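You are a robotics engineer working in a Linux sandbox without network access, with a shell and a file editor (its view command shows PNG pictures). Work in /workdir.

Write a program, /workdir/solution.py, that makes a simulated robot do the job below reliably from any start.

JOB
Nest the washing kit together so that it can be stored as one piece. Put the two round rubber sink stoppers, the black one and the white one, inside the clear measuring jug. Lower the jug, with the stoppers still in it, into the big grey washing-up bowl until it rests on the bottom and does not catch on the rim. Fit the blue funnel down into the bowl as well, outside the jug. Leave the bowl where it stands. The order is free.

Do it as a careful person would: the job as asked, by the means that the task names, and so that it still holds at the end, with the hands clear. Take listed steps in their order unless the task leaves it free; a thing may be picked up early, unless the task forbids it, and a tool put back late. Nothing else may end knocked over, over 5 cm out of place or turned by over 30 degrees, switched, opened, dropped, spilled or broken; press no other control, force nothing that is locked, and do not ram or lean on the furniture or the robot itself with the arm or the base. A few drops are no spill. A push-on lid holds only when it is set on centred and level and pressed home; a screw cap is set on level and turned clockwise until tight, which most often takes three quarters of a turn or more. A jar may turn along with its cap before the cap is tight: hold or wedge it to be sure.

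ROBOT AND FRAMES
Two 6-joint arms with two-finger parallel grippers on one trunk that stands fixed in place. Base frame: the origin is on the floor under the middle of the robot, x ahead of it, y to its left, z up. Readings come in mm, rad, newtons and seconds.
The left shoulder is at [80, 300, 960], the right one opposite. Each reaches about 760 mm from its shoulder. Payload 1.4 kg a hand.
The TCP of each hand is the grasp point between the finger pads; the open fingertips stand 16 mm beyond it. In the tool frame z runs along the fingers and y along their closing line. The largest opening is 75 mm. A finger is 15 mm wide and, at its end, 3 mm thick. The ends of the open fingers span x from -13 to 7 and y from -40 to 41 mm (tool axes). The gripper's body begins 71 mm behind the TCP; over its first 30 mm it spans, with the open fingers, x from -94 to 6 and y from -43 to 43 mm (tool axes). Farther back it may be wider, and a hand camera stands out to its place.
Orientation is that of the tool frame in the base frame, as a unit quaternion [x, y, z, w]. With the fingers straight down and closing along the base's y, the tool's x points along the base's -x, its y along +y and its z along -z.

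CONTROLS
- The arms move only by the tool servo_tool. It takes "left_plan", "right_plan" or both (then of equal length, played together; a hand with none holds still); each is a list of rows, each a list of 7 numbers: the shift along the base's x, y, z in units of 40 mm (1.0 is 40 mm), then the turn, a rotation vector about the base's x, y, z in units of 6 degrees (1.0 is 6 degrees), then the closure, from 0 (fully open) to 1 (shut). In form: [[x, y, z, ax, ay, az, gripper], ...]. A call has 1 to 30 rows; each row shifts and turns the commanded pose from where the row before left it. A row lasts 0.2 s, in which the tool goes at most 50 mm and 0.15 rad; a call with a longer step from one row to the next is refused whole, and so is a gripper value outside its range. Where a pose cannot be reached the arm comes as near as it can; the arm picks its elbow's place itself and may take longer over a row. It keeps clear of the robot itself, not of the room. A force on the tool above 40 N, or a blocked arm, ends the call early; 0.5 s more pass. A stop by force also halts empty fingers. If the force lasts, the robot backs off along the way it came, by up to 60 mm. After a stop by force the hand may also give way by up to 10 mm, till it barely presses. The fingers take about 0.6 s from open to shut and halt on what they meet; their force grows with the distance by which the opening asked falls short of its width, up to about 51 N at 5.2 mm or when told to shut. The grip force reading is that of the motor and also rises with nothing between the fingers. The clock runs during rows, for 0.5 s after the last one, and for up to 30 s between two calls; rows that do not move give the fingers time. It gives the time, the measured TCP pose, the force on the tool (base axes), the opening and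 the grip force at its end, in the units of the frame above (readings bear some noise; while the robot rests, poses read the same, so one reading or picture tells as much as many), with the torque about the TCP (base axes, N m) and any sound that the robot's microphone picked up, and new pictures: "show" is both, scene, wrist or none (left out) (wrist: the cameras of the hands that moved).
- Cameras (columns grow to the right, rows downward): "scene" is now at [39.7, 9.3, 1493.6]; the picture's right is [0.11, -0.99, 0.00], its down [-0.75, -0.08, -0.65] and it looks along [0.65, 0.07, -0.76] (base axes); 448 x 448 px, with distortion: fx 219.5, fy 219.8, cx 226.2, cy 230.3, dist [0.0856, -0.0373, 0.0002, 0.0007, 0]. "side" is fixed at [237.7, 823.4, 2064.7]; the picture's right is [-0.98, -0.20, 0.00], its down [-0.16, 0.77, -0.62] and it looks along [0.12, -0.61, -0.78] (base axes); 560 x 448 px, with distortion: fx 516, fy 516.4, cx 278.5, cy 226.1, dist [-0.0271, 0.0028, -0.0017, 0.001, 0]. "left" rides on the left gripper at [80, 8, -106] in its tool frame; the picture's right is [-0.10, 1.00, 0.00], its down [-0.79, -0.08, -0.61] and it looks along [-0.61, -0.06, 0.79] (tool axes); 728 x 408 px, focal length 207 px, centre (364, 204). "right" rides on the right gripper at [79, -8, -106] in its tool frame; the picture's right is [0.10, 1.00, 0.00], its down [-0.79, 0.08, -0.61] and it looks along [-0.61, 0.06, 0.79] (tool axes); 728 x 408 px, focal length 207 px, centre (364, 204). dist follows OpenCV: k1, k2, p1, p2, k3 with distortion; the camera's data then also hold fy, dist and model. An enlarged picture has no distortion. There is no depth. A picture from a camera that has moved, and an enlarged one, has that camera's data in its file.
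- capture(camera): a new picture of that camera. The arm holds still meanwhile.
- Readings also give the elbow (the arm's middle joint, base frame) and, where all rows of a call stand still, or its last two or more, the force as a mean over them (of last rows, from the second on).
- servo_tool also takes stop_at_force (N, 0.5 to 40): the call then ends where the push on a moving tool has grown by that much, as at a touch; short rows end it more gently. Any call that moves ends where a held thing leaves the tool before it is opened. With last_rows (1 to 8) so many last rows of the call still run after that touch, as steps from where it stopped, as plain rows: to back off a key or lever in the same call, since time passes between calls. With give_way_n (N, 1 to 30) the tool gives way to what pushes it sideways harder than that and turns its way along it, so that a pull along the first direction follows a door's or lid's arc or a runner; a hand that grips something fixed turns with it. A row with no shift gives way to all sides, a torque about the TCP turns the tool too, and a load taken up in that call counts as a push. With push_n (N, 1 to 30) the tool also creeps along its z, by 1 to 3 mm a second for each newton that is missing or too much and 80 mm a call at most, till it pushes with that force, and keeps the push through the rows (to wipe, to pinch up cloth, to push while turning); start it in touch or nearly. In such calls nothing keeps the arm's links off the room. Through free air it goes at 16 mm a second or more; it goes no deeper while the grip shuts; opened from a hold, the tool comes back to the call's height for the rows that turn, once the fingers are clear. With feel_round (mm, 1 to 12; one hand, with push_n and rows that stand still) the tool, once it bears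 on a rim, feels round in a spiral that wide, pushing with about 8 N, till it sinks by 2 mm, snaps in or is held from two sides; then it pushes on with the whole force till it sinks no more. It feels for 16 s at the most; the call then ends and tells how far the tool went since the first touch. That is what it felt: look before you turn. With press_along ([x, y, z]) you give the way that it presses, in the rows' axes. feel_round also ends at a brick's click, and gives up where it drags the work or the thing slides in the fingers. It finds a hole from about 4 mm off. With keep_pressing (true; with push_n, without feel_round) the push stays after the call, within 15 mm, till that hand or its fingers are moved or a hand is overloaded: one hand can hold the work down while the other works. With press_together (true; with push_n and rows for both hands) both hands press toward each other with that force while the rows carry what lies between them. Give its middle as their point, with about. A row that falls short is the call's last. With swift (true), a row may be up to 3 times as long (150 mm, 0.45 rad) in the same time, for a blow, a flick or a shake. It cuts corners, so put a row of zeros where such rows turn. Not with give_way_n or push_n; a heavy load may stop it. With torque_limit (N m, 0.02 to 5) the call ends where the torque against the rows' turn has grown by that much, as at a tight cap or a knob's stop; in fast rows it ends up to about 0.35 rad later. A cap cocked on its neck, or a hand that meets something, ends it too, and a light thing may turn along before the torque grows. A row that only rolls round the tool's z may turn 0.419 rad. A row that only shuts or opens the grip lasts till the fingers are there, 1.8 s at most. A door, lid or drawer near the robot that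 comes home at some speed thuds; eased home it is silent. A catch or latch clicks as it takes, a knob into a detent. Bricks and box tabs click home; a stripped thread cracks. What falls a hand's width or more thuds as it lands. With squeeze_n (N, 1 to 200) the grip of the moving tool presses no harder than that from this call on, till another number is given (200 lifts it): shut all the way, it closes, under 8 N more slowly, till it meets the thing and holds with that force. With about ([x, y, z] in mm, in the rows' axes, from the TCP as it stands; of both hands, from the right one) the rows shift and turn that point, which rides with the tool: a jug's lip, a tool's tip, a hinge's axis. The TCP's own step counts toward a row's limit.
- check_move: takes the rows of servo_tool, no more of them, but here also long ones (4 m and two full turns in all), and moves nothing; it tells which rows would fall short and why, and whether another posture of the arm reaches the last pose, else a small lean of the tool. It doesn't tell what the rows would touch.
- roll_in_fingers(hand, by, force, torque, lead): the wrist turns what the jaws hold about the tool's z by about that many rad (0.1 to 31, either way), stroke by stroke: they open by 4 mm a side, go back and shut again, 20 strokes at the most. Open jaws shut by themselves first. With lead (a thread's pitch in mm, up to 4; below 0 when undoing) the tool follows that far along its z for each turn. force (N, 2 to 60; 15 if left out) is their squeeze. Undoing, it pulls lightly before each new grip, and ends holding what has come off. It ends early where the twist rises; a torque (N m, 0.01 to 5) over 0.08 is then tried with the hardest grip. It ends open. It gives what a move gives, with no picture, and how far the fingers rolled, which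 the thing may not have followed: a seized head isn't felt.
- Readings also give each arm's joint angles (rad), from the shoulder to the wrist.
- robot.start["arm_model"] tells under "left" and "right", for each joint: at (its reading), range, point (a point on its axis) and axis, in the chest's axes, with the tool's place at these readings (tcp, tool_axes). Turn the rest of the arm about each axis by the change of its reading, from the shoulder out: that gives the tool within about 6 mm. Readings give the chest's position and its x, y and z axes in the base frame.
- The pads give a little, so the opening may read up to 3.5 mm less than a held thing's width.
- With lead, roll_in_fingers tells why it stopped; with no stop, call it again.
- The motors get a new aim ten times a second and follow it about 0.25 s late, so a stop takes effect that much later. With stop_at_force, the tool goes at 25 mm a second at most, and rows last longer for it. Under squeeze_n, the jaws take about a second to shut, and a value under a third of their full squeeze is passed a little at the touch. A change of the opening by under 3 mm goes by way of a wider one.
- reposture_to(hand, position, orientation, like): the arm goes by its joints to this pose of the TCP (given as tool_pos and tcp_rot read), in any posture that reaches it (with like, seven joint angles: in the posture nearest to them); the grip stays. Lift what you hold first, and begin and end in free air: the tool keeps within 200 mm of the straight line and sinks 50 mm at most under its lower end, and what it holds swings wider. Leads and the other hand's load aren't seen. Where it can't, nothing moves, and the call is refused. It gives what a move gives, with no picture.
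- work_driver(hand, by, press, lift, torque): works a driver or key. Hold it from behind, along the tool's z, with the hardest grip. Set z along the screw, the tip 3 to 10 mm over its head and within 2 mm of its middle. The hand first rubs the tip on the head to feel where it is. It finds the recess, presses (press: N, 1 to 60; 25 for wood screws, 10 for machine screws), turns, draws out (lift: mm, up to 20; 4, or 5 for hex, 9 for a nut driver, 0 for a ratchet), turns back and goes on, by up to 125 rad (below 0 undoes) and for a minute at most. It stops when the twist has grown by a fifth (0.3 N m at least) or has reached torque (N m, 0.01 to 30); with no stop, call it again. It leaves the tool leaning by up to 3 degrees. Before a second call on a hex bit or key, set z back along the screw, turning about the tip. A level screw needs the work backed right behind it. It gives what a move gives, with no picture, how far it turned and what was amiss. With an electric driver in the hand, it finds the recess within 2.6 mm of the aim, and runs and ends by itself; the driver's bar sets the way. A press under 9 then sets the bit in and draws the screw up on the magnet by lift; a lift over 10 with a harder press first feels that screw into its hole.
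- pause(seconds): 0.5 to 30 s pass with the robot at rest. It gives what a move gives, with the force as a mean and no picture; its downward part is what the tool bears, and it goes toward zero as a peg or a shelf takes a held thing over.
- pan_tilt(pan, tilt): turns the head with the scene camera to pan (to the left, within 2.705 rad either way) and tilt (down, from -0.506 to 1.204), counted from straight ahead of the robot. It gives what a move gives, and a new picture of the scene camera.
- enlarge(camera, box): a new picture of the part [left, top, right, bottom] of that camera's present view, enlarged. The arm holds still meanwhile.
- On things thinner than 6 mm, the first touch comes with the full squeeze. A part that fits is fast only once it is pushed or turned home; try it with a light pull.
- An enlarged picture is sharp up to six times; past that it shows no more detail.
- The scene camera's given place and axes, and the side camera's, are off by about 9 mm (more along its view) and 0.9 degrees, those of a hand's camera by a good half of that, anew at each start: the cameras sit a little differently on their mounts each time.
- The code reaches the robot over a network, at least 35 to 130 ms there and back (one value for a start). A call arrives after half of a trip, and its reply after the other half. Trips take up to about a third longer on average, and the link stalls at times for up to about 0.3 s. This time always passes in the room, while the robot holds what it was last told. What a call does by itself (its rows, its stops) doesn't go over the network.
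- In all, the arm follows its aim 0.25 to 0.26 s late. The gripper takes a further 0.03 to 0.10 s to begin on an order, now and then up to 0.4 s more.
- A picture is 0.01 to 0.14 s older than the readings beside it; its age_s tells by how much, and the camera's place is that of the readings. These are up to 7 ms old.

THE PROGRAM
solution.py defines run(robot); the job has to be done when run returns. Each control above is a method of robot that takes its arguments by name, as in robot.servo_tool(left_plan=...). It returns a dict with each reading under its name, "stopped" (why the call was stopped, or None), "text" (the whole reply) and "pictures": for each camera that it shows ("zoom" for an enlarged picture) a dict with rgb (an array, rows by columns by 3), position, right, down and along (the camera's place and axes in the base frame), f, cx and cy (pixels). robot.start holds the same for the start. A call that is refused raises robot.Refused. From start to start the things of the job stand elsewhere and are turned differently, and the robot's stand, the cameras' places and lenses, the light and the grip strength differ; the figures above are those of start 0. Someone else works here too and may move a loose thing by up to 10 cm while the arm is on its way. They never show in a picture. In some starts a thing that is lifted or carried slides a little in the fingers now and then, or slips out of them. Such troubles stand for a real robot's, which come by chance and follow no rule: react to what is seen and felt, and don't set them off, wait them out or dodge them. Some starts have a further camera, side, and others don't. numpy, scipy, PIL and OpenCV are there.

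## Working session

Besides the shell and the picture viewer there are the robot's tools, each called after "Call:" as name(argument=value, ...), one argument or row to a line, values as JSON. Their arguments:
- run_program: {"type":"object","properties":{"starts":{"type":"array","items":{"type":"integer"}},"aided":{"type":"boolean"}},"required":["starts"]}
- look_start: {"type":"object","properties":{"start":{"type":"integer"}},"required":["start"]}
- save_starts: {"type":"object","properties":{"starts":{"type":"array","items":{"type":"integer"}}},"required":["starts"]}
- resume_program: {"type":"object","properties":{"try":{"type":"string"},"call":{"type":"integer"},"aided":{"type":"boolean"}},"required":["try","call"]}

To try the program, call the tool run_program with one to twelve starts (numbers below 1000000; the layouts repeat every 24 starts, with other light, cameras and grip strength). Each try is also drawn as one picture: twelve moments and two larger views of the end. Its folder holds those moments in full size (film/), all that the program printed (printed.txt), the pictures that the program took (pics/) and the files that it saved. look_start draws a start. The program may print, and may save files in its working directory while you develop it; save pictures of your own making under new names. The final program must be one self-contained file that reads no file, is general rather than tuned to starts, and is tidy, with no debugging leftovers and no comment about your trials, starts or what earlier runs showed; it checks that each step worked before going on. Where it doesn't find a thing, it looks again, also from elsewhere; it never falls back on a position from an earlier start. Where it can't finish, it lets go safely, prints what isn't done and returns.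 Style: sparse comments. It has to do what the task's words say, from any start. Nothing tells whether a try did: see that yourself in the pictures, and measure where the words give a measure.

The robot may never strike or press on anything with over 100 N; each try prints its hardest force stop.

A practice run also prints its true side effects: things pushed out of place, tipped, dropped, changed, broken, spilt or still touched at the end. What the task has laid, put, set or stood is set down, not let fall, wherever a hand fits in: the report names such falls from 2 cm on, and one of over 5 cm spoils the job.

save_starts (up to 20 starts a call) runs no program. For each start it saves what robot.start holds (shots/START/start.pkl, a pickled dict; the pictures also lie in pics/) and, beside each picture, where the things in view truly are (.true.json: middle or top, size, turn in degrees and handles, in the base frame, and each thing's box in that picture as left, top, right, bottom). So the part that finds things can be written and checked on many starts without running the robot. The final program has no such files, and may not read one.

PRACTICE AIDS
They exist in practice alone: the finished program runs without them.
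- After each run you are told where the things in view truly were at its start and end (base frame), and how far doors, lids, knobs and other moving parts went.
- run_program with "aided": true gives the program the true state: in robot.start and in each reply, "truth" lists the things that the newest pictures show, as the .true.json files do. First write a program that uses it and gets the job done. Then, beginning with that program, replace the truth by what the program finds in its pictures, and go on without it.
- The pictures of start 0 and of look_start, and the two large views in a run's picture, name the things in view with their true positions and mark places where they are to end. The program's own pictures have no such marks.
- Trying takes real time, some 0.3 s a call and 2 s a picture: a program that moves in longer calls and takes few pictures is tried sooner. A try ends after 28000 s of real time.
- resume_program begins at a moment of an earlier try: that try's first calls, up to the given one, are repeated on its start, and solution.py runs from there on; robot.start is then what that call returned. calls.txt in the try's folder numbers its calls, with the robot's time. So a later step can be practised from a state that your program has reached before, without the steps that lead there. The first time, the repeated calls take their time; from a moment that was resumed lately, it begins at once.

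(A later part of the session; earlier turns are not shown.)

Call:
run_program(
  starts=[20,21,22,23,2444,36021,600022,960023,31337,271828,141421,577215],
)

```text
start 20: the program ran to its end; ended at 215 s after 137 calls; force stops 0; side effects: none; picture: runs/017_start20/film.png
truly, at the start (base frame, mm): black sink stopper middle [542.0, -203.0, 876.0], turned -6.0 degrees; measuring jug middle [654.0, -256.0, 930.0], turned 90.0 degrees; white sink stopper middle [519.0, -433.0, 876.0], turned -53.0 degrees; washing up bowl middle [672.0, 82.0, 933.0], turned 1.0 degrees; funnel middle [536.0, 368.0, 920.0], turned -71.0 degrees; order card middle [810.0, 270.0, 858.0], turned -97.0 degrees; brown wax tin's lid middle [820.0, -230.0, 878.0], turned -90.0 degrees; brown wax tin middle [820.0, -230.0, 869.0], turned -90.0 degrees; top drawer middle [697.0, -557.0, 705.0], slid to 0.0 (shut 0.0, open 440.0); left cupboard door middle [529.0, 317.0, 475.0], turned to 0.0 degrees (shut 0.0, open 95.0)
truly, at the end (base frame, mm): black sink stopper middle [616.0, 30.0, 884.0], turned -4.0 degrees; measuring jug middle [613.0, 52.0, 934.0], turned 86.0 degrees; white sink stopper middle [640.0, 46.0, 905.0], turned -57.0 degrees; washing up bowl middle [672.0, 82.0, 933.0], turned 1.0 degrees; funnel middle [727.0, 115.0, 924.0], turned -88.0 degrees
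truly, parts that move: top drawer slides from 0 (shut) to 440 (open) mm: 0 at the start, 0 to 0 on the way, 0 at the end; left cupboard door turns from 0 (shut) to 95 (open) degrees: 0 at the start, 0 to 0 on the way, 0 at the end; right cupboard door turns from 0 (shut) to 95 (open) degrees: 0 at the start, 0 to 0 on the way, 0 at the end; second drawer slides from 0 (shut) to 440 (open) mm: 0 at the start, 0 to 0 on the way, 0 at the end
The washing kit is nested.

start 21: the program ran to its end; ended at 190 s after 129 calls; force stops 0; side effects: none; picture: runs/017_start21/film.png
truly, at the start (base frame, mm): black sink stopper middle [499.0, -191.0, 876.0], turned -5.0 degrees; measuring jug middle [563.0, -331.0, 930.0], turned -86.0 degrees; white sink stopper middle [425.0, -414.0, 876.0], turned 70.0 degrees; washing up bowl middle [550.0, 50.0, 933.0], turned -90.0 degrees; funnel middle [540.0, 357.0, 920.0], turned -175.0 degrees; order card middle [710.0, 270.0, 858.0], turned -97.0 degrees; brown wax tin's lid middle [720.0, -230.0, 878.0], turned -90.0 degrees; brown wax tin middle [720.0, -230.0, 869.0], turned -90.0 degrees; top drawer middle [597.0, -557.0, 705.0], slid to 0.0 (shut 0.0, open 440.0); left cupboard door middle [429.0, 317.0, 475.0], turned to 0.0 degrees (shut 0.0, open 95.0); rubber stamp middle [830.0, 320.0, 897.0], turned -73.0 degrees; left brown Gresparo loafer middle [830.0, -355.0, 900.0], turned 0.0 degrees; left brown ankle boot middle [820.0, 450.0, 951.0], turned 0.0 degrees; polishing brush middle [780.0, -138.0, 877.0], turned 8.0 degrees
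truly, at the end (base frame, mm): black sink stopper middle [514.0, 4.0, 884.0], turned 29.0 degrees; measuring jug middle [516.0, -13.0, 934.0], turned -19.0 degrees; white sink stopper middle [498.0, -37.0, 896.0], turned 174.0 degrees; washing up bowl middle [550.0, 50.0, 933.0], turned -90.0 degrees; funnel middle [580.0, 112.0, 924.0], turned -177.0 degrees
truly, parts that move: top drawer slides from 0 (shut) to 440 (open) mm: 0 at the start, 0 to 0 on the way, 0 at the end; left cupboard door turns from 0 (shut) to 95 (open) degrees: 0 at the start, 0 to 0 on the way, 0 at the end; right cupboard door turns from 0 (shut) to 95 (open) degrees: 0 at the start, 0 to 0 on the way, 0 at the end; second drawer slides from 0 (shut) to 440 (open) mm: 0 at the start, 0 to 0 on the way, 0 at the end
The washing kit is nested.

start 22: the program ran to its end; ended at 211 s after 141 calls; force stops 0; side effects: none; picture: runs/017_start22/film.png
truly, at the start (base frame, mm): black sink stopper middle [540.0, -172.0, 876.0], turned 177.0 degrees; measuring jug middle [650.0, -215.0, 930.0], turned -90.0 degrees; white sink stopper middle [580.0, -365.0, 876.0], turned 127.0 degrees; washing up bowl middle [624.0, 150.0, 933.0], turned 88.0 degrees; funnel middle [572.0, 451.0, 920.0], turned -25.0 degrees; top drawer middle [697.0, -507.0, 705.0], slid to 0.0 (shut 0.0, open 440.0); brown wax tin's lid middle [820.0, -180.0, 878.0], turned -90.0 degrees; brown wax tin middle [820.0, -180.0, 869.0], turned -90.0 degrees
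truly, at the end (base frame, mm): black sink stopper middle [568.0, 110.0, 884.0], turned -137.0 degrees; measuring jug middle [568.0, 86.0, 934.0], turned -57.0 degrees; white sink stopper middle [587.0, 114.0, 920.0], turned -160.0 degrees; washing up bowl middle [624.0, 150.0, 933.0], turned 88.0 degrees; funnel middle [684.0, 207.0, 924.0], turned -58.0 degrees
truly, parts that move: top drawer slides from 0 (shut) to 440 (open) mm: 0 at the start, 0 to 0 on the way, 0 at the end; right cupboard door turns from 0 (shut) to 95 (open) degrees: 0 at the start, 0 to 0 on the way, 0 at the end; second drawer slides from 0 (shut) to 440 (open) mm: 0 at the start, 0 to 0 on the way, 0 at the end
The washing kit is nested.

start 23: the program ran to its end; ended at 204 s after 140 calls; force stops 0; side effects: none; picture: runs/017_start23/film.png
truly, at the start (base frame, mm): black sink stopper middle [509.0, -226.0, 876.0], turned 177.0 degrees; measuring jug middle [658.0, -247.0, 930.0], turned -75.0 degrees; white sink stopper middle [510.0, -420.0, 876.0], turned 113.0 degrees; washing up bowl middle [650.0, 50.0, 933.0], turned -90.0 degrees; funnel middle [560.0, 417.0, 920.0], turned 131.0 degrees; order card middle [810.0, 270.0, 858.0], turned -97.0 degrees; brown wax tin's lid middle [820.0, -230.0, 878.0], turned -90.0 degrees; brown wax tin middle [820.0, -230.0, 869.0], turned -90.0 degrees; top drawer middle [697.0, -557.0, 705.0], slid to 0.0 (shut 0.0, open 440.0); left cupboard door middle [529.0, 317.0, 475.0], turned to 0.0 degrees (shut 0.0, open 95.0)
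truly, at the end (base frame, mm): black sink stopper middle [606.0, 17.0, 885.0], turned 177.0 degrees; measuring jug middle [596.0, -3.0, 934.0], turned -70.0 degrees; white sink stopper middle [567.0, -5.0, 897.0], turned 147.0 degrees; washing up bowl middle [650.0, 50.0, 933.0], turned -90.0 degrees; funnel middle [696.0, 126.0, 924.0], turned 135.0 degrees
truly, parts that move: top drawer slides from 0 (shut) to 440 (open) mm: 0 at the start, 0 to 0 on the way, 0 at the end; left cupboard door turns from 0 (shut) to 95 (open) degrees: 0 at the start, 0 to 0 on the way, 0 at the end; right cupboard door turns from 0 (shut) to 95 (open) degrees: 0 at the start, 0 to 0 on the way, 0 at the end; second drawer slides from 0 (shut) to 440 (open) mm: 0 at the start, 0 to 0 on the way, 0 at the end
The washing kit is nested.

start 2444: the program ran to its end; ended at 211 s after 134 calls; force stops 0; side effects: none; picture: runs/017_start2444/film.png
truly, at the start (base frame, mm): black sink stopper middle [542.0, -203.0, 876.0], turned -6.0 degrees; measuring jug middle [654.0, -256.0, 930.0], turned 90.0 degrees; white sink stopper middle [519.0, -433.0, 876.0], turned -53.0 degrees; washing up bowl middle [672.0, 82.0, 933.0], turned 1.0 degrees; funnel middle [536.0, 368.0, 920.0], turned -71.0 degrees; order card middle [810.0, 270.0, 858.0], turned -97.0 degrees; brown wax tin's lid middle [820.0, -230.0, 878.0], turned -90.0 degrees; brown wax tin middle [820.0, -230.0, 869.0], turned -90.0 degrees; top drawer middle [697.0, -557.0, 705.0], slid to 0.0 (shut 0.0, open 440.0); left cupboard door middle [529.0, 317.0, 475.0], turned to 0.0 degrees (shut 0.0, open 95.0)
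truly, at the end (base frame, mm): black sink stopper middle [616.0, 29.0, 884.0], turned 11.0 degrees; measuring jug middle [605.0, 43.0, 934.0], turned 105.0 degrees; white sink stopper middle [639.0, 37.0, 914.0], turned -39.0 degrees; washing up bowl middle [672.0, 82.0, 933.0], turned 1.0 degrees; funnel middle [719.0, 114.0, 924.0], turned -77.0 degrees
truly, parts that move: top drawer slides from 0 (shut) to 440 (open) mm: 0 at the start, 0 to 0 on the way, 0 at the end; left cupboard door turns from 0 (shut) to 95 (open) degrees: 0 at the start, 0 to 0 on the way, 0 at the end; right cupboard door turns from 0 (shut) to 95 (open) degrees: 0 at the start, 0 to 0 on the way, 0 at the end; second drawer slides from 0 (shut) to 440 (open) mm: 0 at the start, 0 to 0 on the way, 0 at the end
The washing kit is nested.

start 36021: the program ran to its end; ended at 195 s after 130 calls; force stops 0; side effects: none; picture: runs/017_start36021/film.png
truly, at the start (base frame, mm): black sink stopper middle [499.0, -191.0, 876.0], turned -5.0 degrees; measuring jug middle [563.0, -331.0, 930.0], turned -86.0 degrees; white sink stopper middle [425.0, -414.0, 876.0], turned 70.0 degrees; washing up bowl middle [550.0, 50.0, 933.0], turned -90.0 degrees; funnel middle [540.0, 357.0, 920.0], turned -175.0 degrees; order card middle [710.0, 270.0, 858.0], turned -97.0 degrees; brown wax tin's lid middle [720.0, -230.0, 878.0], turned -90.0 degrees; brown wax tin middle [720.0, -230.0, 869.0], turned -90.0 degrees; top drawer middle [597.0, -557.0, 705.0], slid to 0.0 (shut 0.0, open 440.0); left cupboard door middle [429.0, 317.0, 475.0], turned to 0.0 degrees (shut 0.0, open 95.0); rubber stamp middle [830.0, 320.0, 897.0], turned -73.0 degrees; left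 brown Gresparo loafer middle [830.0, -355.0, 900.0], turned 0.0 degrees; left brown ankle boot middle [820.0, 450.0, 951.0], turned 0.0 degrees; polishing brush middle [780.0, -138.0, 877.0], turned 8.0 degrees
truly, at the end (base frame, mm): black sink stopper middle [507.0, 8.0, 884.0], turned 32.0 degrees; measuring jug middle [514.0, -12.0, 934.0], turned -24.0 degrees; white sink stopper middle [490.0, -33.0, 896.0], turned 160.0 degrees; washing up bowl middle [550.0, 50.0, 933.0], turned -90.0 degrees; funnel middle [584.0, 107.0, 924.0], turned -167.0 degrees
truly, parts that move: top drawer slides from 0 (shut) to 440 (open) mm: 0 at the start, 0 to 0 on the way, 0 at the end; left cupboard door turns from 0 (shut) to 95 (open) degrees: 0 at the start, 0 to 0 on the way, 0 at the end; right cupboard door turns from 0 (shut) to 95 (open) degrees: 0 at the start, 0 to 0 on the way, 0 at the end; second drawer slides from 0 (shut) to 440 (open) mm: 0 at the start, 0 to 0 on the way, 0 at the end
The washing kit is nested.

start 600022: the program ran to its end; ended at 198 s after 133 calls; force stops 0; side effects: none; picture: runs/017_start600022/film.png
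truly, at the start (base frame, mm): black sink stopper middle [540.0, -172.0, 876.0], turned 177.0 degrees; measuring jug middle [650.0, -215.0, 930.0], turned -90.0 degrees; white sink stopper middle [580.0, -365.0, 876.0], turned 127.0 degrees; washing up bowl middle [624.0, 150.0, 933.0], turned 88.0 degrees; funnel middle [572.0, 451.0, 920.0], turned -25.0 degrees; top drawer middle [697.0, -507.0, 705.0], slid to 0.0 (shut 0.0, open 440.0); brown wax tin's lid middle [820.0, -180.0, 878.0], turned -90.0 degrees; brown wax tin middle [820.0, -180.0, 869.0], turned -90.0 degrees
truly, at the end (base frame, mm): black sink stopper middle [575.0, 110.0, 884.0], turned -127.0 degrees; measuring jug middle [569.0, 89.0, 934.0], turned -58.0 degrees; white sink stopper middle [573.0, 111.0, 921.0], turned -171.0 degrees; washing up bowl middle [624.0, 150.0, 933.0], turned 88.0 degrees; funnel middle [687.0, 206.0, 924.0], turned -78.0 degrees
truly, parts that move: top drawer slides from 0 (shut) to 440 (open) mm: 0 at the start, 0 to 0 on the way, 0 at the end; right cupboard door turns from 0 (shut) to 95 (open) degrees: 0 at the start, 0 to 0 on the way, 0 at the end; second drawer slides from 0 (shut) to 440 (open) mm: 0 at the start, 0 to 0 on the way, 0 at the end
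The washing kit is nested.

start 960023: the program ran to its end; ended at 205 s after 138 calls; force stops 0; side effects: none; picture: runs/017_start960023/film.png
truly, at the start (base frame, mm): black sink stopper middle [509.0, -226.0, 876.0], turned 177.0 degrees; measuring jug middle [658.0, -247.0, 930.0], turned -75.0 degrees; white sink stopper middle [510.0, -420.0, 876.0], turned 113.0 degrees; washing up bowl middle [650.0, 50.0, 933.0], turned -90.0 degrees; funnel middle [560.0, 417.0, 920.0], turned 131.0 degrees; order card middle [810.0, 270.0, 858.0], turned -97.0 degrees; brown wax tin's lid middle [820.0, -230.0, 878.0], turned -90.0 degrees; brown wax tin middle [820.0, -230.0, 869.0], turned -90.0 degrees; top drawer middle [697.0, -557.0, 705.0], slid to 0.0 (shut 0.0, open 440.0); left cupboard door middle [529.0, 317.0, 475.0], turned to 0.0 degrees (shut 0.0, open 95.0)
truly, at the end (base frame, mm): black sink stopper middle [606.0, 15.0, 884.0], turned -173.0 degrees; measuring jug middle [598.0, 1.0, 934.0], turned -70.0 degrees; white sink stopper middle [572.0, 34.0, 901.0], turned 63.0 degrees; washing up bowl middle [650.0, 50.0, 933.0], turned -90.0 degrees; funnel middle [700.0, 109.0, 924.0], turned 71.0 degrees
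truly, parts that move: top drawer slides from 0 (shut) to 440 (open) mm: 0 at the start, 0 to 0 on the way, 0 at the end; left cupboard door turns from 0 (shut) to 95 (open) degrees: 0 at the start, 0 to 0 on the way, 0 at the end; right cupboard door turns from 0 (shut) to 95 (open) degrees: 0 at the start, 0 to 0 on the way, 0 at the end; second drawer slides from 0 (shut) to 440 (open) mm: 0 at the start, 0 to 0 on the way, 0 at the end
The washing kit is nested.

start 31337: the program ran to its end; ended at 193 s after 127 calls; force stops 0; side effects: none; picture: runs/017_start31337/film.png
truly, at the start (base frame, mm): black sink stopper middle [514.0, -201.0, 876.0], turned 5.0 degrees; measuring jug middle [656.0, -303.0, 930.0], turned -103.0 degrees; white sink stopper middle [509.0, -402.0, 876.0], turned 81.0 degrees; washing up bowl middle [650.0, 50.0, 933.0], turned -90.0 degrees; funnel middle [566.0, 341.0, 920.0], turned -172.0 degrees; order card middle [810.0, 270.0, 858.0], turned -97.0 degrees; brown wax tin's lid middle [820.0, -230.0, 878.0], turned -90.0 degrees; brown wax tin middle [820.0, -230.0, 869.0], turned -90.0 degrees; top drawer middle [697.0, -557.0, 705.0], slid to 0.0 (shut 0.0, open 440.0); left cupboard door middle [529.0, 317.0, 475.0], turned to 0.0 degrees (shut 0.0, open 95.0)
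truly, at the end (base frame, mm): black sink stopper middle [596.0, 25.0, 884.0], turned 26.0 degrees; measuring jug middle [599.0, -5.0, 934.0], turned -65.0 degrees; white sink stopper middle [594.0, 28.0, 921.0], turned 137.0 degrees; washing up bowl middle [650.0, 50.0, 933.0], turned -90.0 degrees; funnel middle [691.0, 120.0, 924.0], turned 172.0 degrees
truly, parts that move: top drawer slides from 0 (shut) to 440 (open) mm: 0 at the start, 0 to 0 on the way, 0 at the end; left cupboard door turns from 0 (shut) to 95 (open) degrees: 0 at the start, 0 to 0 on the way, 0 at the end; right cupboard door turns from 0 (shut) to 95 (open) degrees: 0 at the start, 0 to 0 on the way, 0 at the end; second drawer slides from 0 (shut) to 440 (open) mm: 0 at the start, 0 to 0 on the way, 0 at the end
The washing kit is nested.

start 271828: the program ran to its end; ended at 196 s after 127 calls; force stops 0; side effects: none; picture: runs/017_start271828/film.png
truly, at the start (base frame, mm): black sink stopper middle [532.0, -202.0, 876.0], turned 147.0 degrees; measuring jug middle [665.0, -316.0, 930.0], turned -86.0 degrees; white sink stopper middle [535.0, -431.0, 876.0], turned 127.0 degrees; washing up bowl middle [656.0, 79.0, 933.0], turned 177.0 degrees; funnel middle [624.0, 391.0, 920.0], turned -133.0 degrees; order card middle [810.0, 270.0, 858.0], turned -97.0 degrees; brown wax tin's lid middle [820.0, -230.0, 878.0], turned -90.0 degrees; brown wax tin middle [820.0, -230.0, 869.0], turned -90.0 degrees; left cupboard door middle [529.0, 317.0, 475.0], turned to 0.0 degrees (shut 0.0, open 95.0); top drawer middle [697.0, -557.0, 705.0], slid to 0.0 (shut 0.0, open 440.0)
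truly, at the end (base frame, mm): black sink stopper middle [577.0, 56.0, 884.0], turned -163.0 degrees; measuring jug middle [586.0, 43.0, 934.0], turned -63.0 degrees; white sink stopper middle [595.0, 80.0, 904.0], turned 143.0 degrees; washing up bowl middle [656.0, 79.0, 933.0], turned 177.0 degrees; funnel middle [719.0, 111.0, 924.0], turned -158.0 degrees
truly, parts that move: left cupboard door turns from 0 (shut) to 95 (open) degrees: 0 at the start, 0 to 0 on the way, 0 at the end; top drawer slides from 0 (shut) to 440 (open) mm: 0 at the start, 0 to 0 on the way, 0 at the end; right cupboard door turns from 0 (shut) to 95 (open) degrees: 0 at the start, 0 to 0 on the way, 0 at the end; second drawer slides from 0 (shut) to 440 (open) mm: 0 at the start, 0 to 0 on the way, 0 at the end
The washing kit is nested.

start 141421: the program ran to its end; ended at 217 s after 149 calls; force stops 0; side effects: none; picture: runs/017_start141421/film.png
truly, at the start (base frame, mm): black sink stopper middle [467.0, -219.0, 876.0], turned 104.0 degrees; measuring jug middle [549.0, -369.0, 930.0], turned -91.0 degrees; white sink stopper middle [429.0, -410.0, 876.0], turned 116.0 degrees; washing up bowl middle [550.0, 50.0, 933.0], turned -90.0 degrees; funnel middle [555.0, 377.0, 920.0], turned 79.0 degrees; order card middle [710.0, 270.0, 858.0], turned -97.0 degrees; left cupboard door middle [429.0, 317.0, 475.0], turned to 0.0 degrees (shut 0.0, open 95.0); brown wax tin's lid middle [720.0, -230.0, 878.0], turned -90.0 degrees; brown wax tin middle [720.0, -230.0, 869.0], turned -90.0 degrees; top drawer middle [597.0, -557.0, 705.0], slid to 0.0 (shut 0.0, open 440.0); rubber stamp middle [830.0, 320.0, 897.0], turned -73.0 degrees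; left brown ankle boot middle [820.0, 450.0, 951.0], turned 0.0 degrees
truly, at the end (base frame, mm): black sink stopper middle [503.0, -17.0, 884.0], turned 150.0 degrees; measuring jug middle [517.0, -21.0, 934.0], turned -26.0 degrees; white sink stopper middle [506.0, -14.0, 921.0], turned -158.0 degrees; washing up bowl middle [550.0, 50.0, 933.0], turned -90.0 degrees; funnel middle [594.0, 121.0, 924.0], turned 84.0 degrees
truly, parts that move: left cupboard door turns from 0 (shut) to 95 (open) degrees: 0 at the start, 0 to 0 on the way, 0 at the end; top drawer slides from 0 (shut) to 440 (open) mm: 0 at the start, 0 to 0 on the way, 0 at the end; right cupboard door turns from 0 (shut) to 95 (open) degrees: 0 at the start, 0 to 0 on the way, 0 at the end; second drawer slides from 0 (shut) to 440 (open) mm: 0 at the start, 0 to 0 on the way, 0 at the end
Setback: the white stopper is no longer where it was.
The washing kit is nested.

start 577215: the program ran to its end; ended at 200 s after 133 calls; force stops 0; side effects: none; picture: runs/017_start577215/film.png
truly, at the start (base frame, mm): black sink stopper middle [512.0, -266.0, 876.0], turned -96.0 degrees; measuring jug middle [654.0, -379.0, 930.0], turned 95.0 degrees; white sink stopper middle [531.0, -426.0, 876.0], turned 71.0 degrees; washing up bowl middle [650.0, 0.0, 933.0], turned -90.0 degrees; funnel middle [572.0, 395.0, 920.0], turned -122.0 degrees; order card middle [810.0, 220.0, 858.0], turned -97.0 degrees; left cupboard door middle [529.0, 267.0, 475.0], turned to 0.0 degrees (shut 0.0, open 95.0)
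truly, at the end (base frame, mm): black sink stopper middle [605.0, -71.0, 884.0], turned -121.0 degrees; measuring jug middle [593.0, -49.0, 934.0], turned 86.0 degrees; white sink stopper middle [586.0, -36.0, 900.0], turned 23.0 degrees; washing up bowl middle [650.0, 0.0, 933.0], turned -90.0 degrees; funnel middle [696.0, 61.0, 924.0], turned -146.0 degrees
truly, parts that move: left cupboard door turns from 0 (shut) to 95 (open) degrees: 0 at the start, 0 to 0 on the way, 0 at the end; right cupboard door turns from 0 (shut) to 95 (open) degrees: 0 at the start, 0 to 0 on the way, 0 at the end; top drawer slides from 0 (shut) to 440 (open) mm: 0 at the start, 0 to 0 on the way, 0 at the end; second drawer slides from 0 (shut) to 440 (open) mm: 0 at the start, 0 to 0 on the way, 0 at the end
The washing kit is nested.
```

```bash
cd /workdir/dev; ls ../runs/017_start20/pics | tail -8; tail -3 ../runs/017_start20/calls.txt | cut -c1-200; cat > ends.py <<'E'
import sys,glob,cv2,numpy as np
T=[]
for d in sorted(glob.glob('/workdir/runs/'+sys.argv[1])):
    z=sorted(glob.glob(d+'/pics/*.png')+glob.glob(d+'/pics/*.jpg'))
    a=cv2.resize(cv2.imread(z[-3]),(330,330)); b=cv2.resize(cv2.imread(sorted(glob.glob(d+'/film/*'))[-1]),(330,330))
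    t=np.hstack([a,b]); t=(255*(t/255.)**.75).astype(np.uint8); cv2.putText(t,d.split('start')[-1],(5,22),0,.7,(0,255,0),2); T.append(t)
cv2.imwrite('v.png',np.vstack([np.hstack(T[i:i+3]) for i in range(0,12,3)]))
E
python ends.py '017*'
```

```text
155_zoom.json
155_zoom.png
163_zoom.json
163_zoom.png
164_zoom.json
164_zoom.png
165_zoom.json
165_zoom.png
135 213.5 s enlarge
136 214.1 s enlarge
137 214.5 s enlarge
```

View /workdir/dev/v.png

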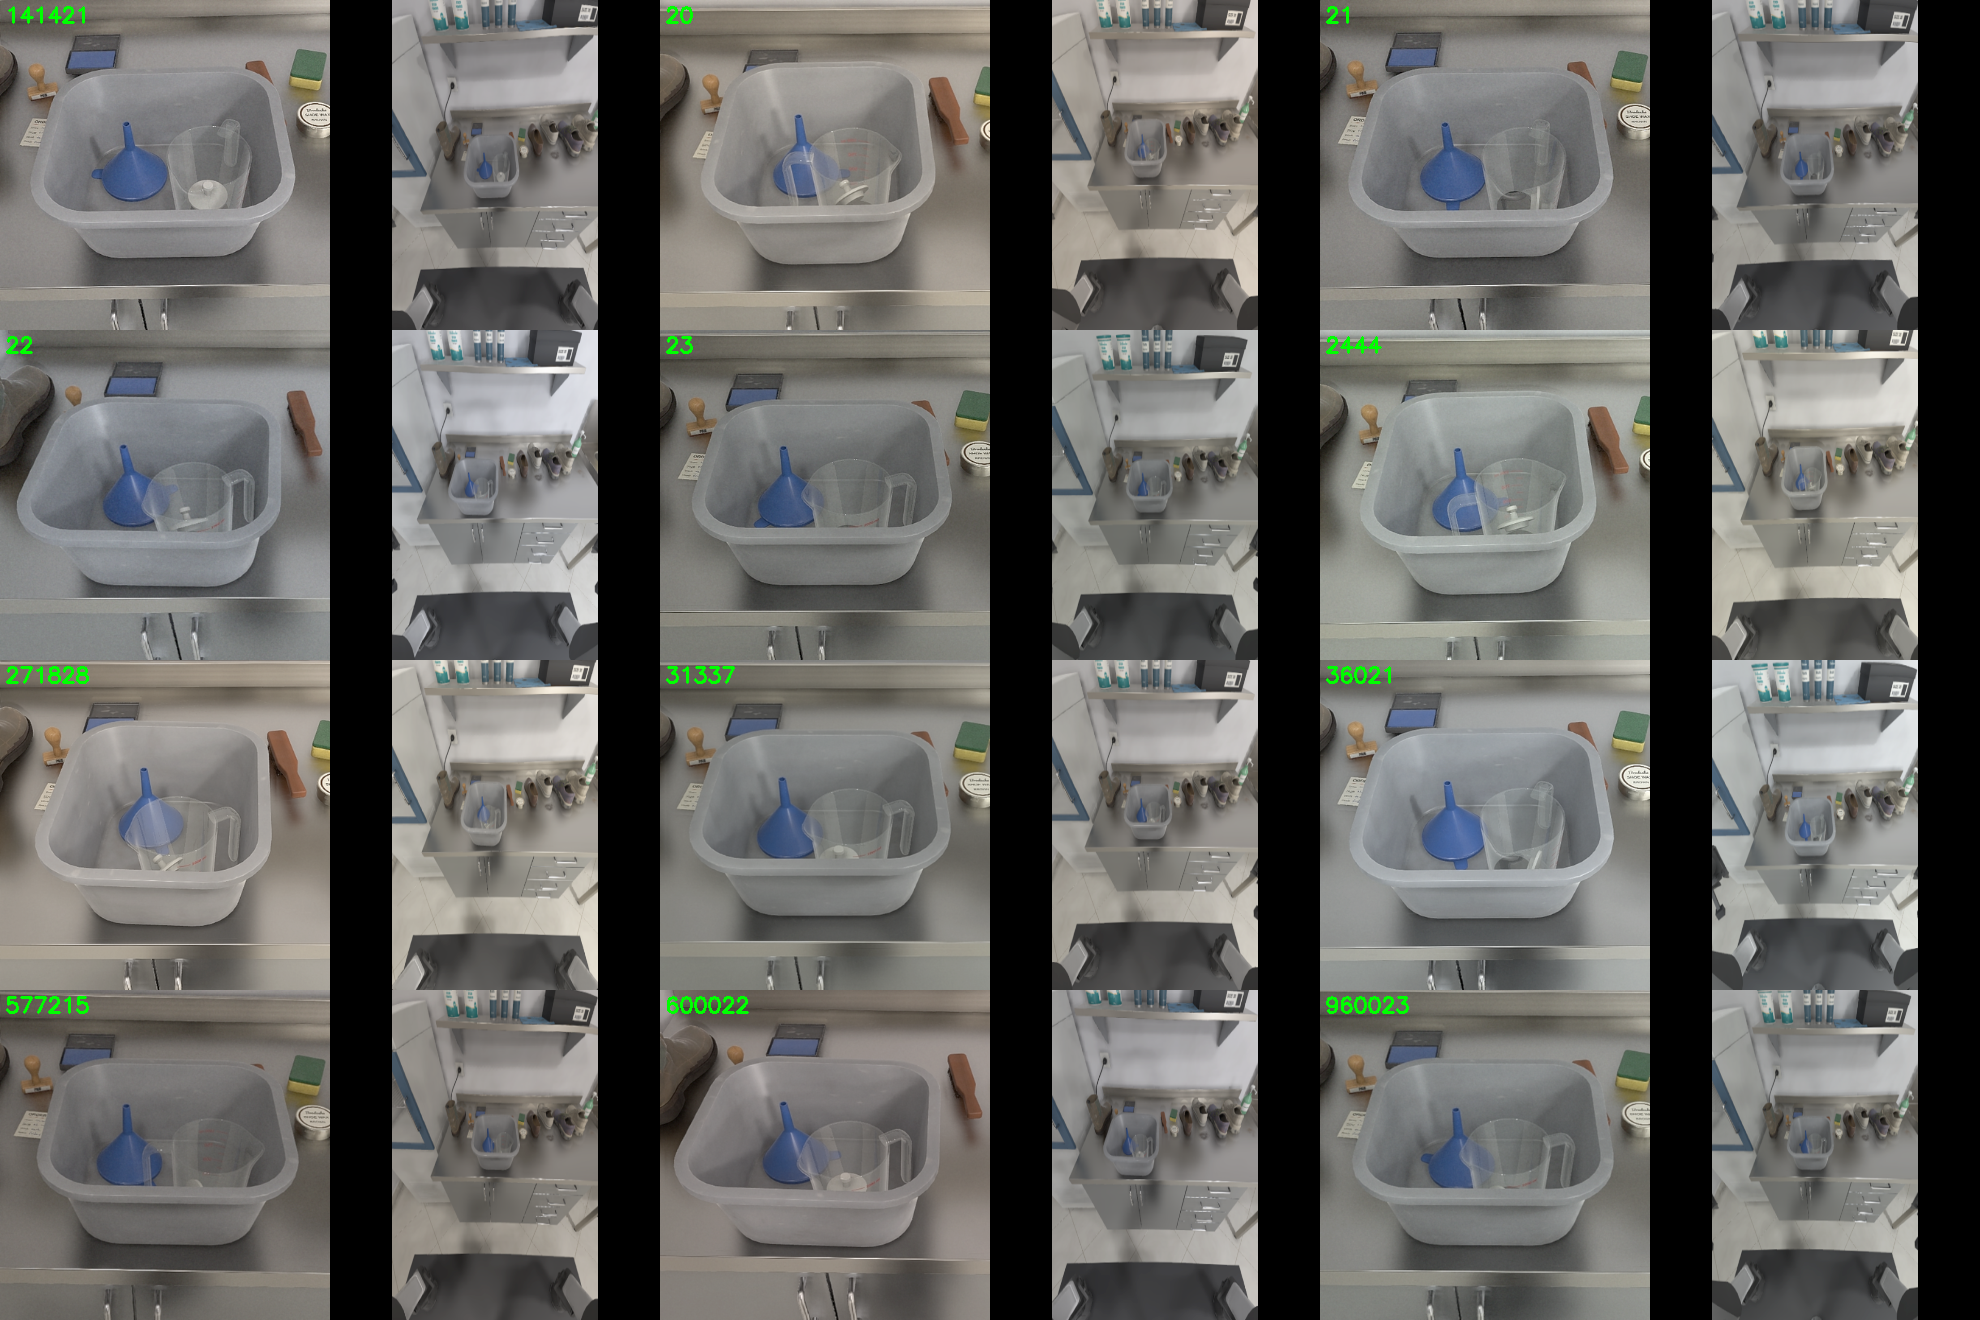

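Call:
run_program(
  starts=[240005,360007,120008,840009,72016,48001,9612,555555,999990,123456,654322,808099],
)

```text
start 240005: the program ran to its end; ended at 212 s after 143 calls; force stops 0; side effects: none; picture: runs/018_start240005/film.png
truly, at the start (base frame, mm): black sink stopper middle [579.0, -215.0, 876.0], turned 6.0 degrees; measuring jug middle [727.0, -262.0, 930.0], turned 112.0 degrees; white sink stopper middle [560.0, -314.0, 876.0], turned -27.0 degrees; washing up bowl middle [700.0, 50.0, 933.0], turned -90.0 degrees; funnel middle [620.0, 408.0, 920.0], turned 137.0 degrees; left cupboard door middle [579.0, 317.0, 475.0], turned to 0.0 degrees (shut 0.0, open 95.0)
truly, at the end (base frame, mm): black sink stopper middle [653.0, 1.0, 884.0], turned -1.0 degrees; measuring jug middle [642.0, 21.0, 934.0], turned 118.0 degrees; white sink stopper middle [642.0, 35.0, 898.0], turned -18.0 degrees; washing up bowl middle [700.0, 50.0, 933.0], turned -90.0 degrees; funnel middle [747.0, 130.0, 924.0], turned 138.0 degrees
truly, parts that move: left cupboard door turns from 0 (shut) to 95 (open) degrees: 0 at the start, 0 to 0 on the way, 0 at the end; top drawer slides from 0 (shut) to 440 (open) mm: 0 at the start, 0 to 0 on the way, 0 at the end; right cupboard door turns from 0 (shut) to 95 (open) degrees: 0 at the start, 0 to 0 on the way, 0 at the end
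The washing kit is nested.

start 360007: the program ran to its end; ended at 202 s after 131 calls; force stops 0; side effects: none; picture: runs/018_start360007/film.png
truly, at the start (base frame, mm): black sink stopper middle [574.0, -137.0, 876.0], turned 174.0 degrees; measuring jug middle [694.0, -240.0, 930.0], turned -97.0 degrees; white sink stopper middle [518.0, -283.0, 876.0], turned -105.0 degrees; washing up bowl middle [650.0, 100.0, 933.0], turned -90.0 degrees; funnel middle [615.0, 453.0, 920.0], turned 26.0 degrees; top drawer middle [697.0, -507.0, 705.0], slid to 0.0 (shut 0.0, open 440.0); order card middle [810.0, 320.0, 858.0], turned -97.0 degrees; left cupboard door middle [529.0, 367.0, 475.0], turned to 0.0 degrees (shut 0.0, open 95.0); brown wax tin's lid middle [820.0, -180.0, 878.0], turned -90.0 degrees; brown wax tin middle [820.0, -180.0, 869.0], turned -90.0 degrees
truly, at the end (base frame, mm): black sink stopper middle [603.0, 63.0, 884.0], turned 171.0 degrees; measuring jug middle [597.0, 42.0, 934.0], turned -64.0 degrees; white sink stopper middle [572.0, 36.0, 893.0], turned -116.0 degrees; washing up bowl middle [650.0, 100.0, 933.0], turned -90.0 degrees; funnel middle [699.0, 169.0, 924.0], turned 10.0 degrees
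truly, parts that move: top drawer slides from 0 (shut) to 440 (open) mm: 0 at the start, 0 to 0 on the way, 0 at the end; left cupboard door turns from 0 (shut) to 95 (open) degrees: 0 at the start, 0 to 0 on the way, 0 at the end; right cupboard door turns from 0 (shut) to 95 (open) degrees: 0 at the start, 0 to 0 on the way, 0 at the end
The washing kit is nested.

start 120008: the program ran to its end; ended at 202 s after 130 calls; force stops 0; side effects: none; picture: runs/018_start120008/film.png
truly, at the start (base frame, mm): black sink stopper middle [586.0, -260.0, 876.0], turned 160.0 degrees; measuring jug middle [700.0, -315.0, 930.0], turned -90.0 degrees; white sink stopper middle [591.0, -462.0, 876.0], turned 85.0 degrees; washing up bowl middle [700.0, 0.0, 933.0], turned -90.0 degrees; funnel middle [707.0, 284.0, 920.0], turned -54.0 degrees
truly, at the end (base frame, mm): black sink stopper middle [650.0, -39.0, 884.0], turned -171.0 degrees; measuring jug middle [641.0, -54.0, 934.0], turned -69.0 degrees; white sink stopper middle [616.0, -19.0, 901.0], turned 54.0 degrees; washing up bowl middle [700.0, 0.0, 933.0], turned -90.0 degrees; funnel middle [751.0, 56.0, 924.0], turned -57.0 degrees
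truly, parts that move: top drawer slides from 0 (shut) to 440 (open) mm: 0 at the start, 0 to 0 on the way, 0 at the end; right cupboard door turns from 0 (shut) to 95 (open) degrees: 0 at the start, 0 to 0 on the way, 0 at the end; second drawer slides from 0 (shut) to 440 (open) mm: 0 at the start, 0 to 0 on the way, 0 at the end
The washing kit is nested.

start 840009: the program ran to its end; ended at 207 s after 138 calls; force stops 0; side effects: none; picture: runs/018_start840009/film.png
truly, at the start (base frame, mm): black sink stopper middle [561.0, -217.0, 876.0], turned 160.0 degrees; measuring jug middle [700.0, -265.0, 930.0], turned -90.0 degrees; white sink stopper middle [630.0, -409.0, 876.0], turned -76.0 degrees; washing up bowl middle [700.0, 50.0, 933.0], turned -90.0 degrees; funnel middle [639.0, 457.0, 920.0], turned 170.0 degrees
truly, at the end (base frame, mm): black sink stopper middle [657.0, 8.0, 884.0], turned 172.0 degrees; measuring jug middle [648.0, -9.0, 934.0], turned -65.0 degrees; white sink stopper middle [657.0, 13.0, 921.0], turned -43.0 degrees; washing up bowl middle [700.0, 50.0, 933.0], turned -90.0 degrees; funnel middle [748.0, 129.0, 924.0], turned 153.0 degrees
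truly, parts that move: top drawer slides from 0 (shut) to 440 (open) mm: 0 at the start, 0 to 0 on the way, 0 at the end; right cupboard door turns from 0 (shut) to 95 (open) degrees: 0 at the start, 0 to 0 on the way, 0 at the end; second drawer slides from 0 (shut) to 440 (open) mm: 0 at the start, 0 to 0 on the way, 0 at the end
The washing kit is nested.

start 72016: the program ran to its end; ended at 194 s after 130 calls; force stops 0; side effects: none; picture: runs/018_start72016/film.png
truly, at the start (base frame, mm): black sink stopper middle [509.0, -196.0, 876.0], turned -82.0 degrees; measuring jug middle [691.0, -214.0, 930.0], turned -89.0 degrees; white sink stopper middle [589.0, -398.0, 876.0], turned 99.0 degrees; washing up bowl middle [650.0, 100.0, 933.0], turned -90.0 degrees; funnel middle [663.0, 457.0, 920.0], turned -4.0 degrees; top drawer middle [697.0, -507.0, 705.0], slid to 0.0 (shut 0.0, open 440.0); order card middle [810.0, 320.0, 858.0], turned -97.0 degrees; left cupboard door middle [529.0, 367.0, 475.0], turned to 0.0 degrees (shut 0.0, open 95.0); brown wax tin's lid middle [820.0, -180.0, 878.0], turned -90.0 degrees; brown wax tin middle [820.0, -180.0, 869.0], turned -90.0 degrees
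truly, at the end (base frame, mm): black sink stopper middle [604.0, 49.0, 891.0], turned -57.0 degrees; measuring jug middle [598.0, 29.0, 934.0], turned -53.0 degrees; white sink stopper middle [572.0, 67.0, 902.0], turned 90.0 degrees; washing up bowl middle [653.0, 100.0, 933.0], turned -91.0 degrees; funnel middle [706.0, 159.0, 924.0], turned 2.0 degrees
truly, parts that move: top drawer slides from 0 (shut) to 440 (open) mm: 0 at the start, 0 to 0 on the way, 0 at the end; left cupboard door turns from 0 (shut) to 95 (open) degrees: 0 at the start, 0 to 0 on the way, 0 at the end; right cupboard door turns from 0 (shut) to 95 (open) degrees: 0 at the start, 0 to 0 on the way, 0 at the end; second drawer slides from 0 (shut) to 440 (open) mm: 0 at the start, 0 to 0 on the way, 0 at the end
The washing kit is nested.

start 48001: the program ran to its end; ended at 202 s after 137 calls; force stops 0; side effects: none; picture: runs/018_start48001/film.png
truly, at the start (base frame, mm): black sink stopper middle [513.0, -196.0, 876.0], turned -143.0 degrees; measuring jug middle [668.0, -256.0, 930.0], turned -91.0 degrees; white sink stopper middle [573.0, -408.0, 876.0], turned 178.0 degrees; washing up bowl middle [650.0, 100.0, 933.0], turned -90.0 degrees; funnel middle [658.0, 371.0, 920.0], turned -86.0 degrees; top drawer middle [697.0, -507.0, 705.0], slid to 0.0 (shut 0.0, open 440.0); order card middle [810.0, 320.0, 858.0], turned -97.0 degrees; left cupboard door middle [529.0, 367.0, 475.0], turned to 0.0 degrees (shut 0.0, open 95.0); brown wax tin's lid middle [820.0, -180.0, 878.0], turned -90.0 degrees; brown wax tin middle [820.0, -180.0, 869.0], turned -90.0 degrees
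truly, at the end (base frame, mm): black sink stopper middle [573.0, 45.0, 884.0], turned -122.0 degrees; measuring jug middle [595.0, 38.0, 934.0], turned -58.0 degrees; white sink stopper middle [609.0, 65.0, 893.0], turned -132.0 degrees; washing up bowl middle [650.0, 100.0, 933.0], turned -90.0 degrees; funnel middle [705.0, 142.0, 924.0], turned -70.0 degrees
truly, parts that move: top drawer slides from 0 (shut) to 440 (open) mm: 0 at the start, 0 to 0 on the way, 0 at the end; left cupboard door turns from 0 (shut) to 95 (open) degrees: 0 at the start, 0 to 0 on the way, 0 at the end; right cupboard door turns from 0 (shut) to 95 (open) degrees: 0 at the start, 0 to 0 on the way, 0 at the end; second drawer slides from 0 (shut) to 440 (open) mm: 0 at the start, 0 to 0 on the way, 0 at the end
The washing kit is nested.

start 9612: the program ran to its end; ended at 197 s after 130 calls; force stops 0; side effects: none; picture: runs/018_start9612/film.png
truly, at the start (base frame, mm): black sink stopper middle [409.0, -111.0, 876.0], turned 173.0 degrees; measuring jug middle [564.0, -124.0, 930.0], turned -11.0 degrees; white sink stopper middle [477.0, -351.0, 876.0], turned 12.0 degrees; washing up bowl middle [550.0, 150.0, 933.0], turned -90.0 degrees; funnel middle [449.0, 448.0, 920.0], turned -86.0 degrees; top drawer middle [597.0, -457.0, 705.0], slid to 0.0 (shut 0.0, open 440.0); brown wax tin's lid middle [720.0, -130.0, 878.0], turned -90.0 degrees; brown wax tin middle [720.0, -130.0, 869.0], turned -90.0 degrees; order card middle [710.0, 370.0, 858.0], turned -97.0 degrees; left brown Gresparo loafer middle [830.0, -255.0, 900.0], turned 0.0 degrees; second drawer middle [597.0, -457.0, 534.0], slid to 0.0 (shut 0.0, open 440.0);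 left cupboard door middle [429.0, 417.0, 475.0], turned to 0.0 degrees (shut 0.0, open 95.0)
truly, at the end (base frame, mm): black sink stopper middle [521.0, 100.0, 884.0], turned -109.0 degrees; measuring jug middle [530.0, 95.0, 934.0], turned 52.0 degrees; white sink stopper middle [529.0, 59.0, 893.0], turned 120.0 degrees; washing up bowl middle [550.0, 150.0, 933.0], turned -90.0 degrees; funnel middle [597.0, 204.0, 924.0], turned -104.0 degrees
truly, parts that move: top drawer slides from 0 (shut) to 440 (open) mm: 0 at the start, 0 to 0 on the way, 0 at the end; second drawer slides from 0 (shut) to 440 (open) mm: 0 at the start, 0 to 0 on the way, 0 at the end; left cupboard door turns from 0 (shut) to 95 (open) degrees: 0 at the start, 0 to 0 on the way, 0 at the end; right cupboard door turns from 0 (shut) to 95 (open) degrees: 0 at the start, 0 to 0 on the way, 0 at the end
The washing kit is nested.

start 555555: the program ran to its end; ended at 214 s after 147 calls; force stops 0; side effects: none; picture: runs/018_start555555/film.png
truly, at the start (base frame, mm): black sink stopper middle [531.0, -277.0, 876.0], turned 85.0 degrees; measuring jug middle [650.0, -315.0, 930.0], turned -90.0 degrees; white sink stopper middle [610.0, -454.0, 876.0], turned -104.0 degrees; washing up bowl middle [650.0, 0.0, 933.0], turned -90.0 degrees; funnel middle [605.0, 321.0, 920.0], turned -21.0 degrees; order card middle [810.0, 220.0, 858.0], turned -97.0 degrees; left cupboard door middle [529.0, 267.0, 475.0], turned to 0.0 degrees (shut 0.0, open 95.0)
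truly, at the end (base frame, mm): black sink stopper middle [599.0, -43.0, 884.0], turned 127.0 degrees; measuring jug middle [597.0, -58.0, 934.0], turned -62.0 degrees; white sink stopper middle [616.0, -28.0, 915.0], turned -47.0 degrees; washing up bowl middle [650.0, 0.0, 933.0], turned -90.0 degrees; funnel middle [709.0, 62.0, 924.0], turned -48.0 degrees
truly, parts that move: left cupboard door turns from 0 (shut) to 95 (open) degrees: 0 at the start, 0 to 0 on the way, 0 at the end; top drawer slides from 0 (shut) to 440 (open) mm: 0 at the start, 0 to 0 on the way, 0 at the end; right cupboard door turns from 0 (shut) to 95 (open) degrees: 0 at the start, 0 to 0 on the way, 0 at the end; second drawer slides from 0 (shut) to 440 (open) mm: 0 at the start, 0 to 0 on the way, 0 at the end
Setback: the white stopper is no longer where it was.
The washing kit is nested.

start 999990: the program ran to its end; ended at 196 s after 131 calls; force stops 0; side effects: none; picture: runs/018_start999990/film.png
truly, at the start (base frame, mm): black sink stopper middle [479.0, -176.0, 876.0], turned -85.0 degrees; measuring jug middle [540.0, -304.0, 930.0], turned -2.0 degrees; white sink stopper middle [444.0, -429.0, 876.0], turned 179.0 degrees; washing up bowl middle [550.0, 50.0, 933.0], turned -90.0 degrees; funnel middle [487.0, 433.0, 920.0], turned -116.0 degrees; order card middle [710.0, 270.0, 858.0], turned -97.0 degrees; left cupboard door middle [429.0, 317.0, 475.0], turned to 0.0 degrees (shut 0.0, open 95.0); brown wax tin's lid middle [720.0, -230.0, 878.0], turned -90.0 degrees; brown wax tin middle [720.0, -230.0, 869.0], turned -90.0 degrees; top drawer middle [597.0, -557.0, 705.0], slid to 0.0 (shut 0.0, open 440.0); rubber stamp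 middle [830.0, 320.0, 897.0], turned -73.0 degrees; left brown ankle boot middle [820.0, 450.0, 951.0], turned 0.0 degrees
truly, at the end (base frame, mm): black sink stopper middle [523.0, -2.0, 884.0], turned -139.0 degrees; measuring jug middle [520.0, -2.0, 934.0], turned -2.0 degrees; white sink stopper middle [493.0, 24.0, 899.0], turned -141.0 degrees; washing up bowl middle [550.0, 50.0, 933.0], turned -90.0 degrees; funnel middle [583.0, 106.0, 924.0], turned -126.0 degrees
truly, parts that move: left cupboard door turns from 0 (shut) to 95 (open) degrees: 0 at the start, 0 to 0 on the way, 0 at the end; top drawer slides from 0 (shut) to 440 (open) mm: 0 at the start, 0 to 0 on the way, 0 at the end; right cupboard door turns from 0 (shut) to 95 (open) degrees: 0 at the start, 0 to 0 on the way, 0 at the end; second drawer slides from 0 (shut) to 440 (open) mm: 0 at the start, 0 to 0 on the way, 0 at the end
The washing kit is nested.

start 123456: the program ran to its end; ended at 191 s after 133 calls; force stops 0; side effects: none; picture: runs/018_start123456/film.png
truly, at the start (base frame, mm): black sink stopper middle [434.0, -195.0, 876.0], turned -34.0 degrees; measuring jug middle [550.0, -265.0, 930.0], turned -90.0 degrees; white sink stopper middle [439.0, -343.0, 876.0], turned -167.0 degrees; washing up bowl middle [550.0, 50.0, 933.0], turned -90.0 degrees; funnel middle [473.0, 368.0, 920.0], turned -36.0 degrees; order card middle [710.0, 270.0, 858.0], turned -97.0 degrees; left cupboard door middle [429.0, 317.0, 475.0], turned to 0.0 degrees (shut 0.0, open 95.0); brown wax tin's lid middle [720.0, -230.0, 878.0], turned -90.0 degrees; brown wax tin middle [720.0, -230.0, 869.0], turned -90.0 degrees; top drawer middle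 [597.0, -557.0, 705.0], slid to 0.0 (shut 0.0, open 440.0); rubber stamp middle [830.0, 320.0, 897.0], turned -73.0 degrees; left brown ankle boot middle [820.0, 450.0, 951.0], turned 0.0 degrees
truly, at the end (base frame, mm): black sink stopper middle [601.0, -9.0, 884.0], turned -60.0 degrees; measuring jug middle [579.0, -12.0, 934.0], turned -129.0 degrees; white sink stopper middle [566.0, 14.0, 893.0], turned -177.0 degrees; washing up bowl middle [550.0, 50.0, 933.0], turned -90.0 degrees; funnel middle [599.0, 104.0, 924.0], turned -40.0 degrees
truly, parts that move: left cupboard door turns from 0 (shut) to 95 (open) degrees: 0 at the start, 0 to 0 on the way, 0 at the end; top drawer slides from 0 (shut) to 440 (open) mm: 0 at the start, 0 to 0 on the way, 0 at the end; right cupboard door turns from 0 (shut) to 95 (open) degrees: 0 at the start, 0 to 0 on the way, 0 at the end; second drawer slides from 0 (shut) to 440 (open) mm: 0 at the start, 0 to 0 on the way, 0 at the end
The washing kit is nested.

start 654322: the program ran to its end; ended at 210 s after 135 calls; force stops 0; side effects: none; picture: runs/018_start654322/film.png
truly, at the start (base frame, mm): black sink stopper middle [560.0, -220.0, 876.0], turned -148.0 degrees; measuring jug middle [674.0, -374.0, 930.0], turned 94.0 degrees; white sink stopper middle [511.0, -360.0, 876.0], turned 158.0 degrees; washing up bowl middle [650.0, 50.0, 933.0], turned -90.0 degrees; funnel middle [617.0, 375.0, 920.0], turned -139.0 degrees; order card middle [810.0, 270.0, 858.0], turned -97.0 degrees; brown wax tin's lid middle [820.0, -230.0, 878.0], turned -90.0 degrees; brown wax tin middle [820.0, -230.0, 869.0], turned -90.0 degrees; left cupboard door middle [529.0, 317.0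, 475.0], turned to 0.0 degrees (shut 0.0, open 95.0); top drawer middle [697.0, -557.0, 705.0], slid to 0.0 (shut 0.0, open 440.0)
truly, at the end (base frame, mm): black sink stopper middle [606.0, -25.0, 884.0], turned -178.0 degrees; measuring jug middle [598.0, -5.0, 934.0], turned 84.0 degrees; white sink stopper middle [611.0, -27.0, 921.0], turned 149.0 degrees; washing up bowl middle [650.0, 50.0, 933.0], turned -90.0 degrees; funnel middle [702.0, 112.0, 924.0], turned -151.0 degrees
truly, parts that move: left cupboard door turns from 0 (shut) to 95 (open) degrees: 0 at the start, 0 to 0 on the way, 0 at the end; top drawer slides from 0 (shut) to 440 (open) mm: 0 at the start, 0 to 0 on the way, 0 at the end; right cupboard door turns from 0 (shut) to 95 (open) degrees: 0 at the start, 0 to 0 on the way, 0 at the end
The washing kit is nested.

start 808099: the program ran to its end; ended at 194 s after 129 calls; force stops 0; side effects: none; picture: runs/018_start808099/film.png
truly, at the start (base frame, mm): black sink stopper middle [534.0, -284.0, 876.0], turned 32.0 degrees; measuring jug middle [650.0, -315.0, 930.0], turned -90.0 degrees; white sink stopper middle [520.0, -435.0, 876.0], turned 159.0 degrees; washing up bowl middle [624.0, 27.0, 933.0], turned -1.0 degrees; funnel middle [552.0, 306.0, 920.0], turned -119.0 degrees; order card middle [810.0, 220.0, 858.0], turned -97.0 degrees; left cupboard door middle [529.0, 267.0, 475.0], turned to 0.0 degrees (shut 0.0, open 95.0)
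truly, at the end (base frame, mm): black sink stopper middle [561.0, 15.0, 884.0], turned 54.0 degrees; measuring jug middle [554.0, -1.0, 934.0], turned -74.0 degrees; white sink stopper middle [566.0, 19.0, 921.0], turned -167.0 degrees; washing up bowl middle [624.0, 27.0, 933.0], turned -1.0 degrees; funnel middle [686.0, 66.0, 924.0], turned -114.0 degrees
truly, parts that move: left cupboard door turns from 0 (shut) to 95 (open) degrees: 0 at the start, 0 to 0 on the way, 0 at the end; top drawer slides from 0 (shut) to 440 (open) mm: 0 at the start, 0 to 0 on the way, 0 at the end; right cupboard door turns from 0 (shut) to 95 (open) degrees: 0 at the start, 0 to 0 on the way, 0 at the end; second drawer slides from 0 (shut) to 440 (open) mm: 0 at the start, 0 to 0 on the way, 0 at the end
The washing kit is nested.
```

```bash
cd /workdir/dev; python ends.py '018*'; cmp main.py ../solution.py && echo same; ls ../runs/017_start141421/pics/*.png | sed -n 28,40p | xargs -n1 basename | tr '\n' ' '; sed -n 50,66p ../runs/017_start141421/calls.txt | tr '\n' ';'
```

```text
same
035_zoom.png 039_zoom.png 043_zoom.png 046_zoom.png 047_zoom.png 051_zoom.png 052_zoom.png 059_zoom.png 060_zoom.png 061_zoom.png 062_zoom.png 063_zoom.png 064_zoom.png 50 72.3 s enlarge;51 72.7 s enlarge;52 73.2 s enlarge;53 73.5 s enlarge;54 76.8 s servo_tool;55 76.9 s enlarge;56 80.4 s servo_tool;57 80.5 s enlarge;58 80.9 s enlarge;59 84.3 s servo_tool;60 84.4 s enlarge;61 84.9 s enlarge;62 85.0 s enlarge;63 85.5 s enlarge;64 85.8 s enlarge;65 86.3 s enlarge;66 87.2 s enlarge;
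```

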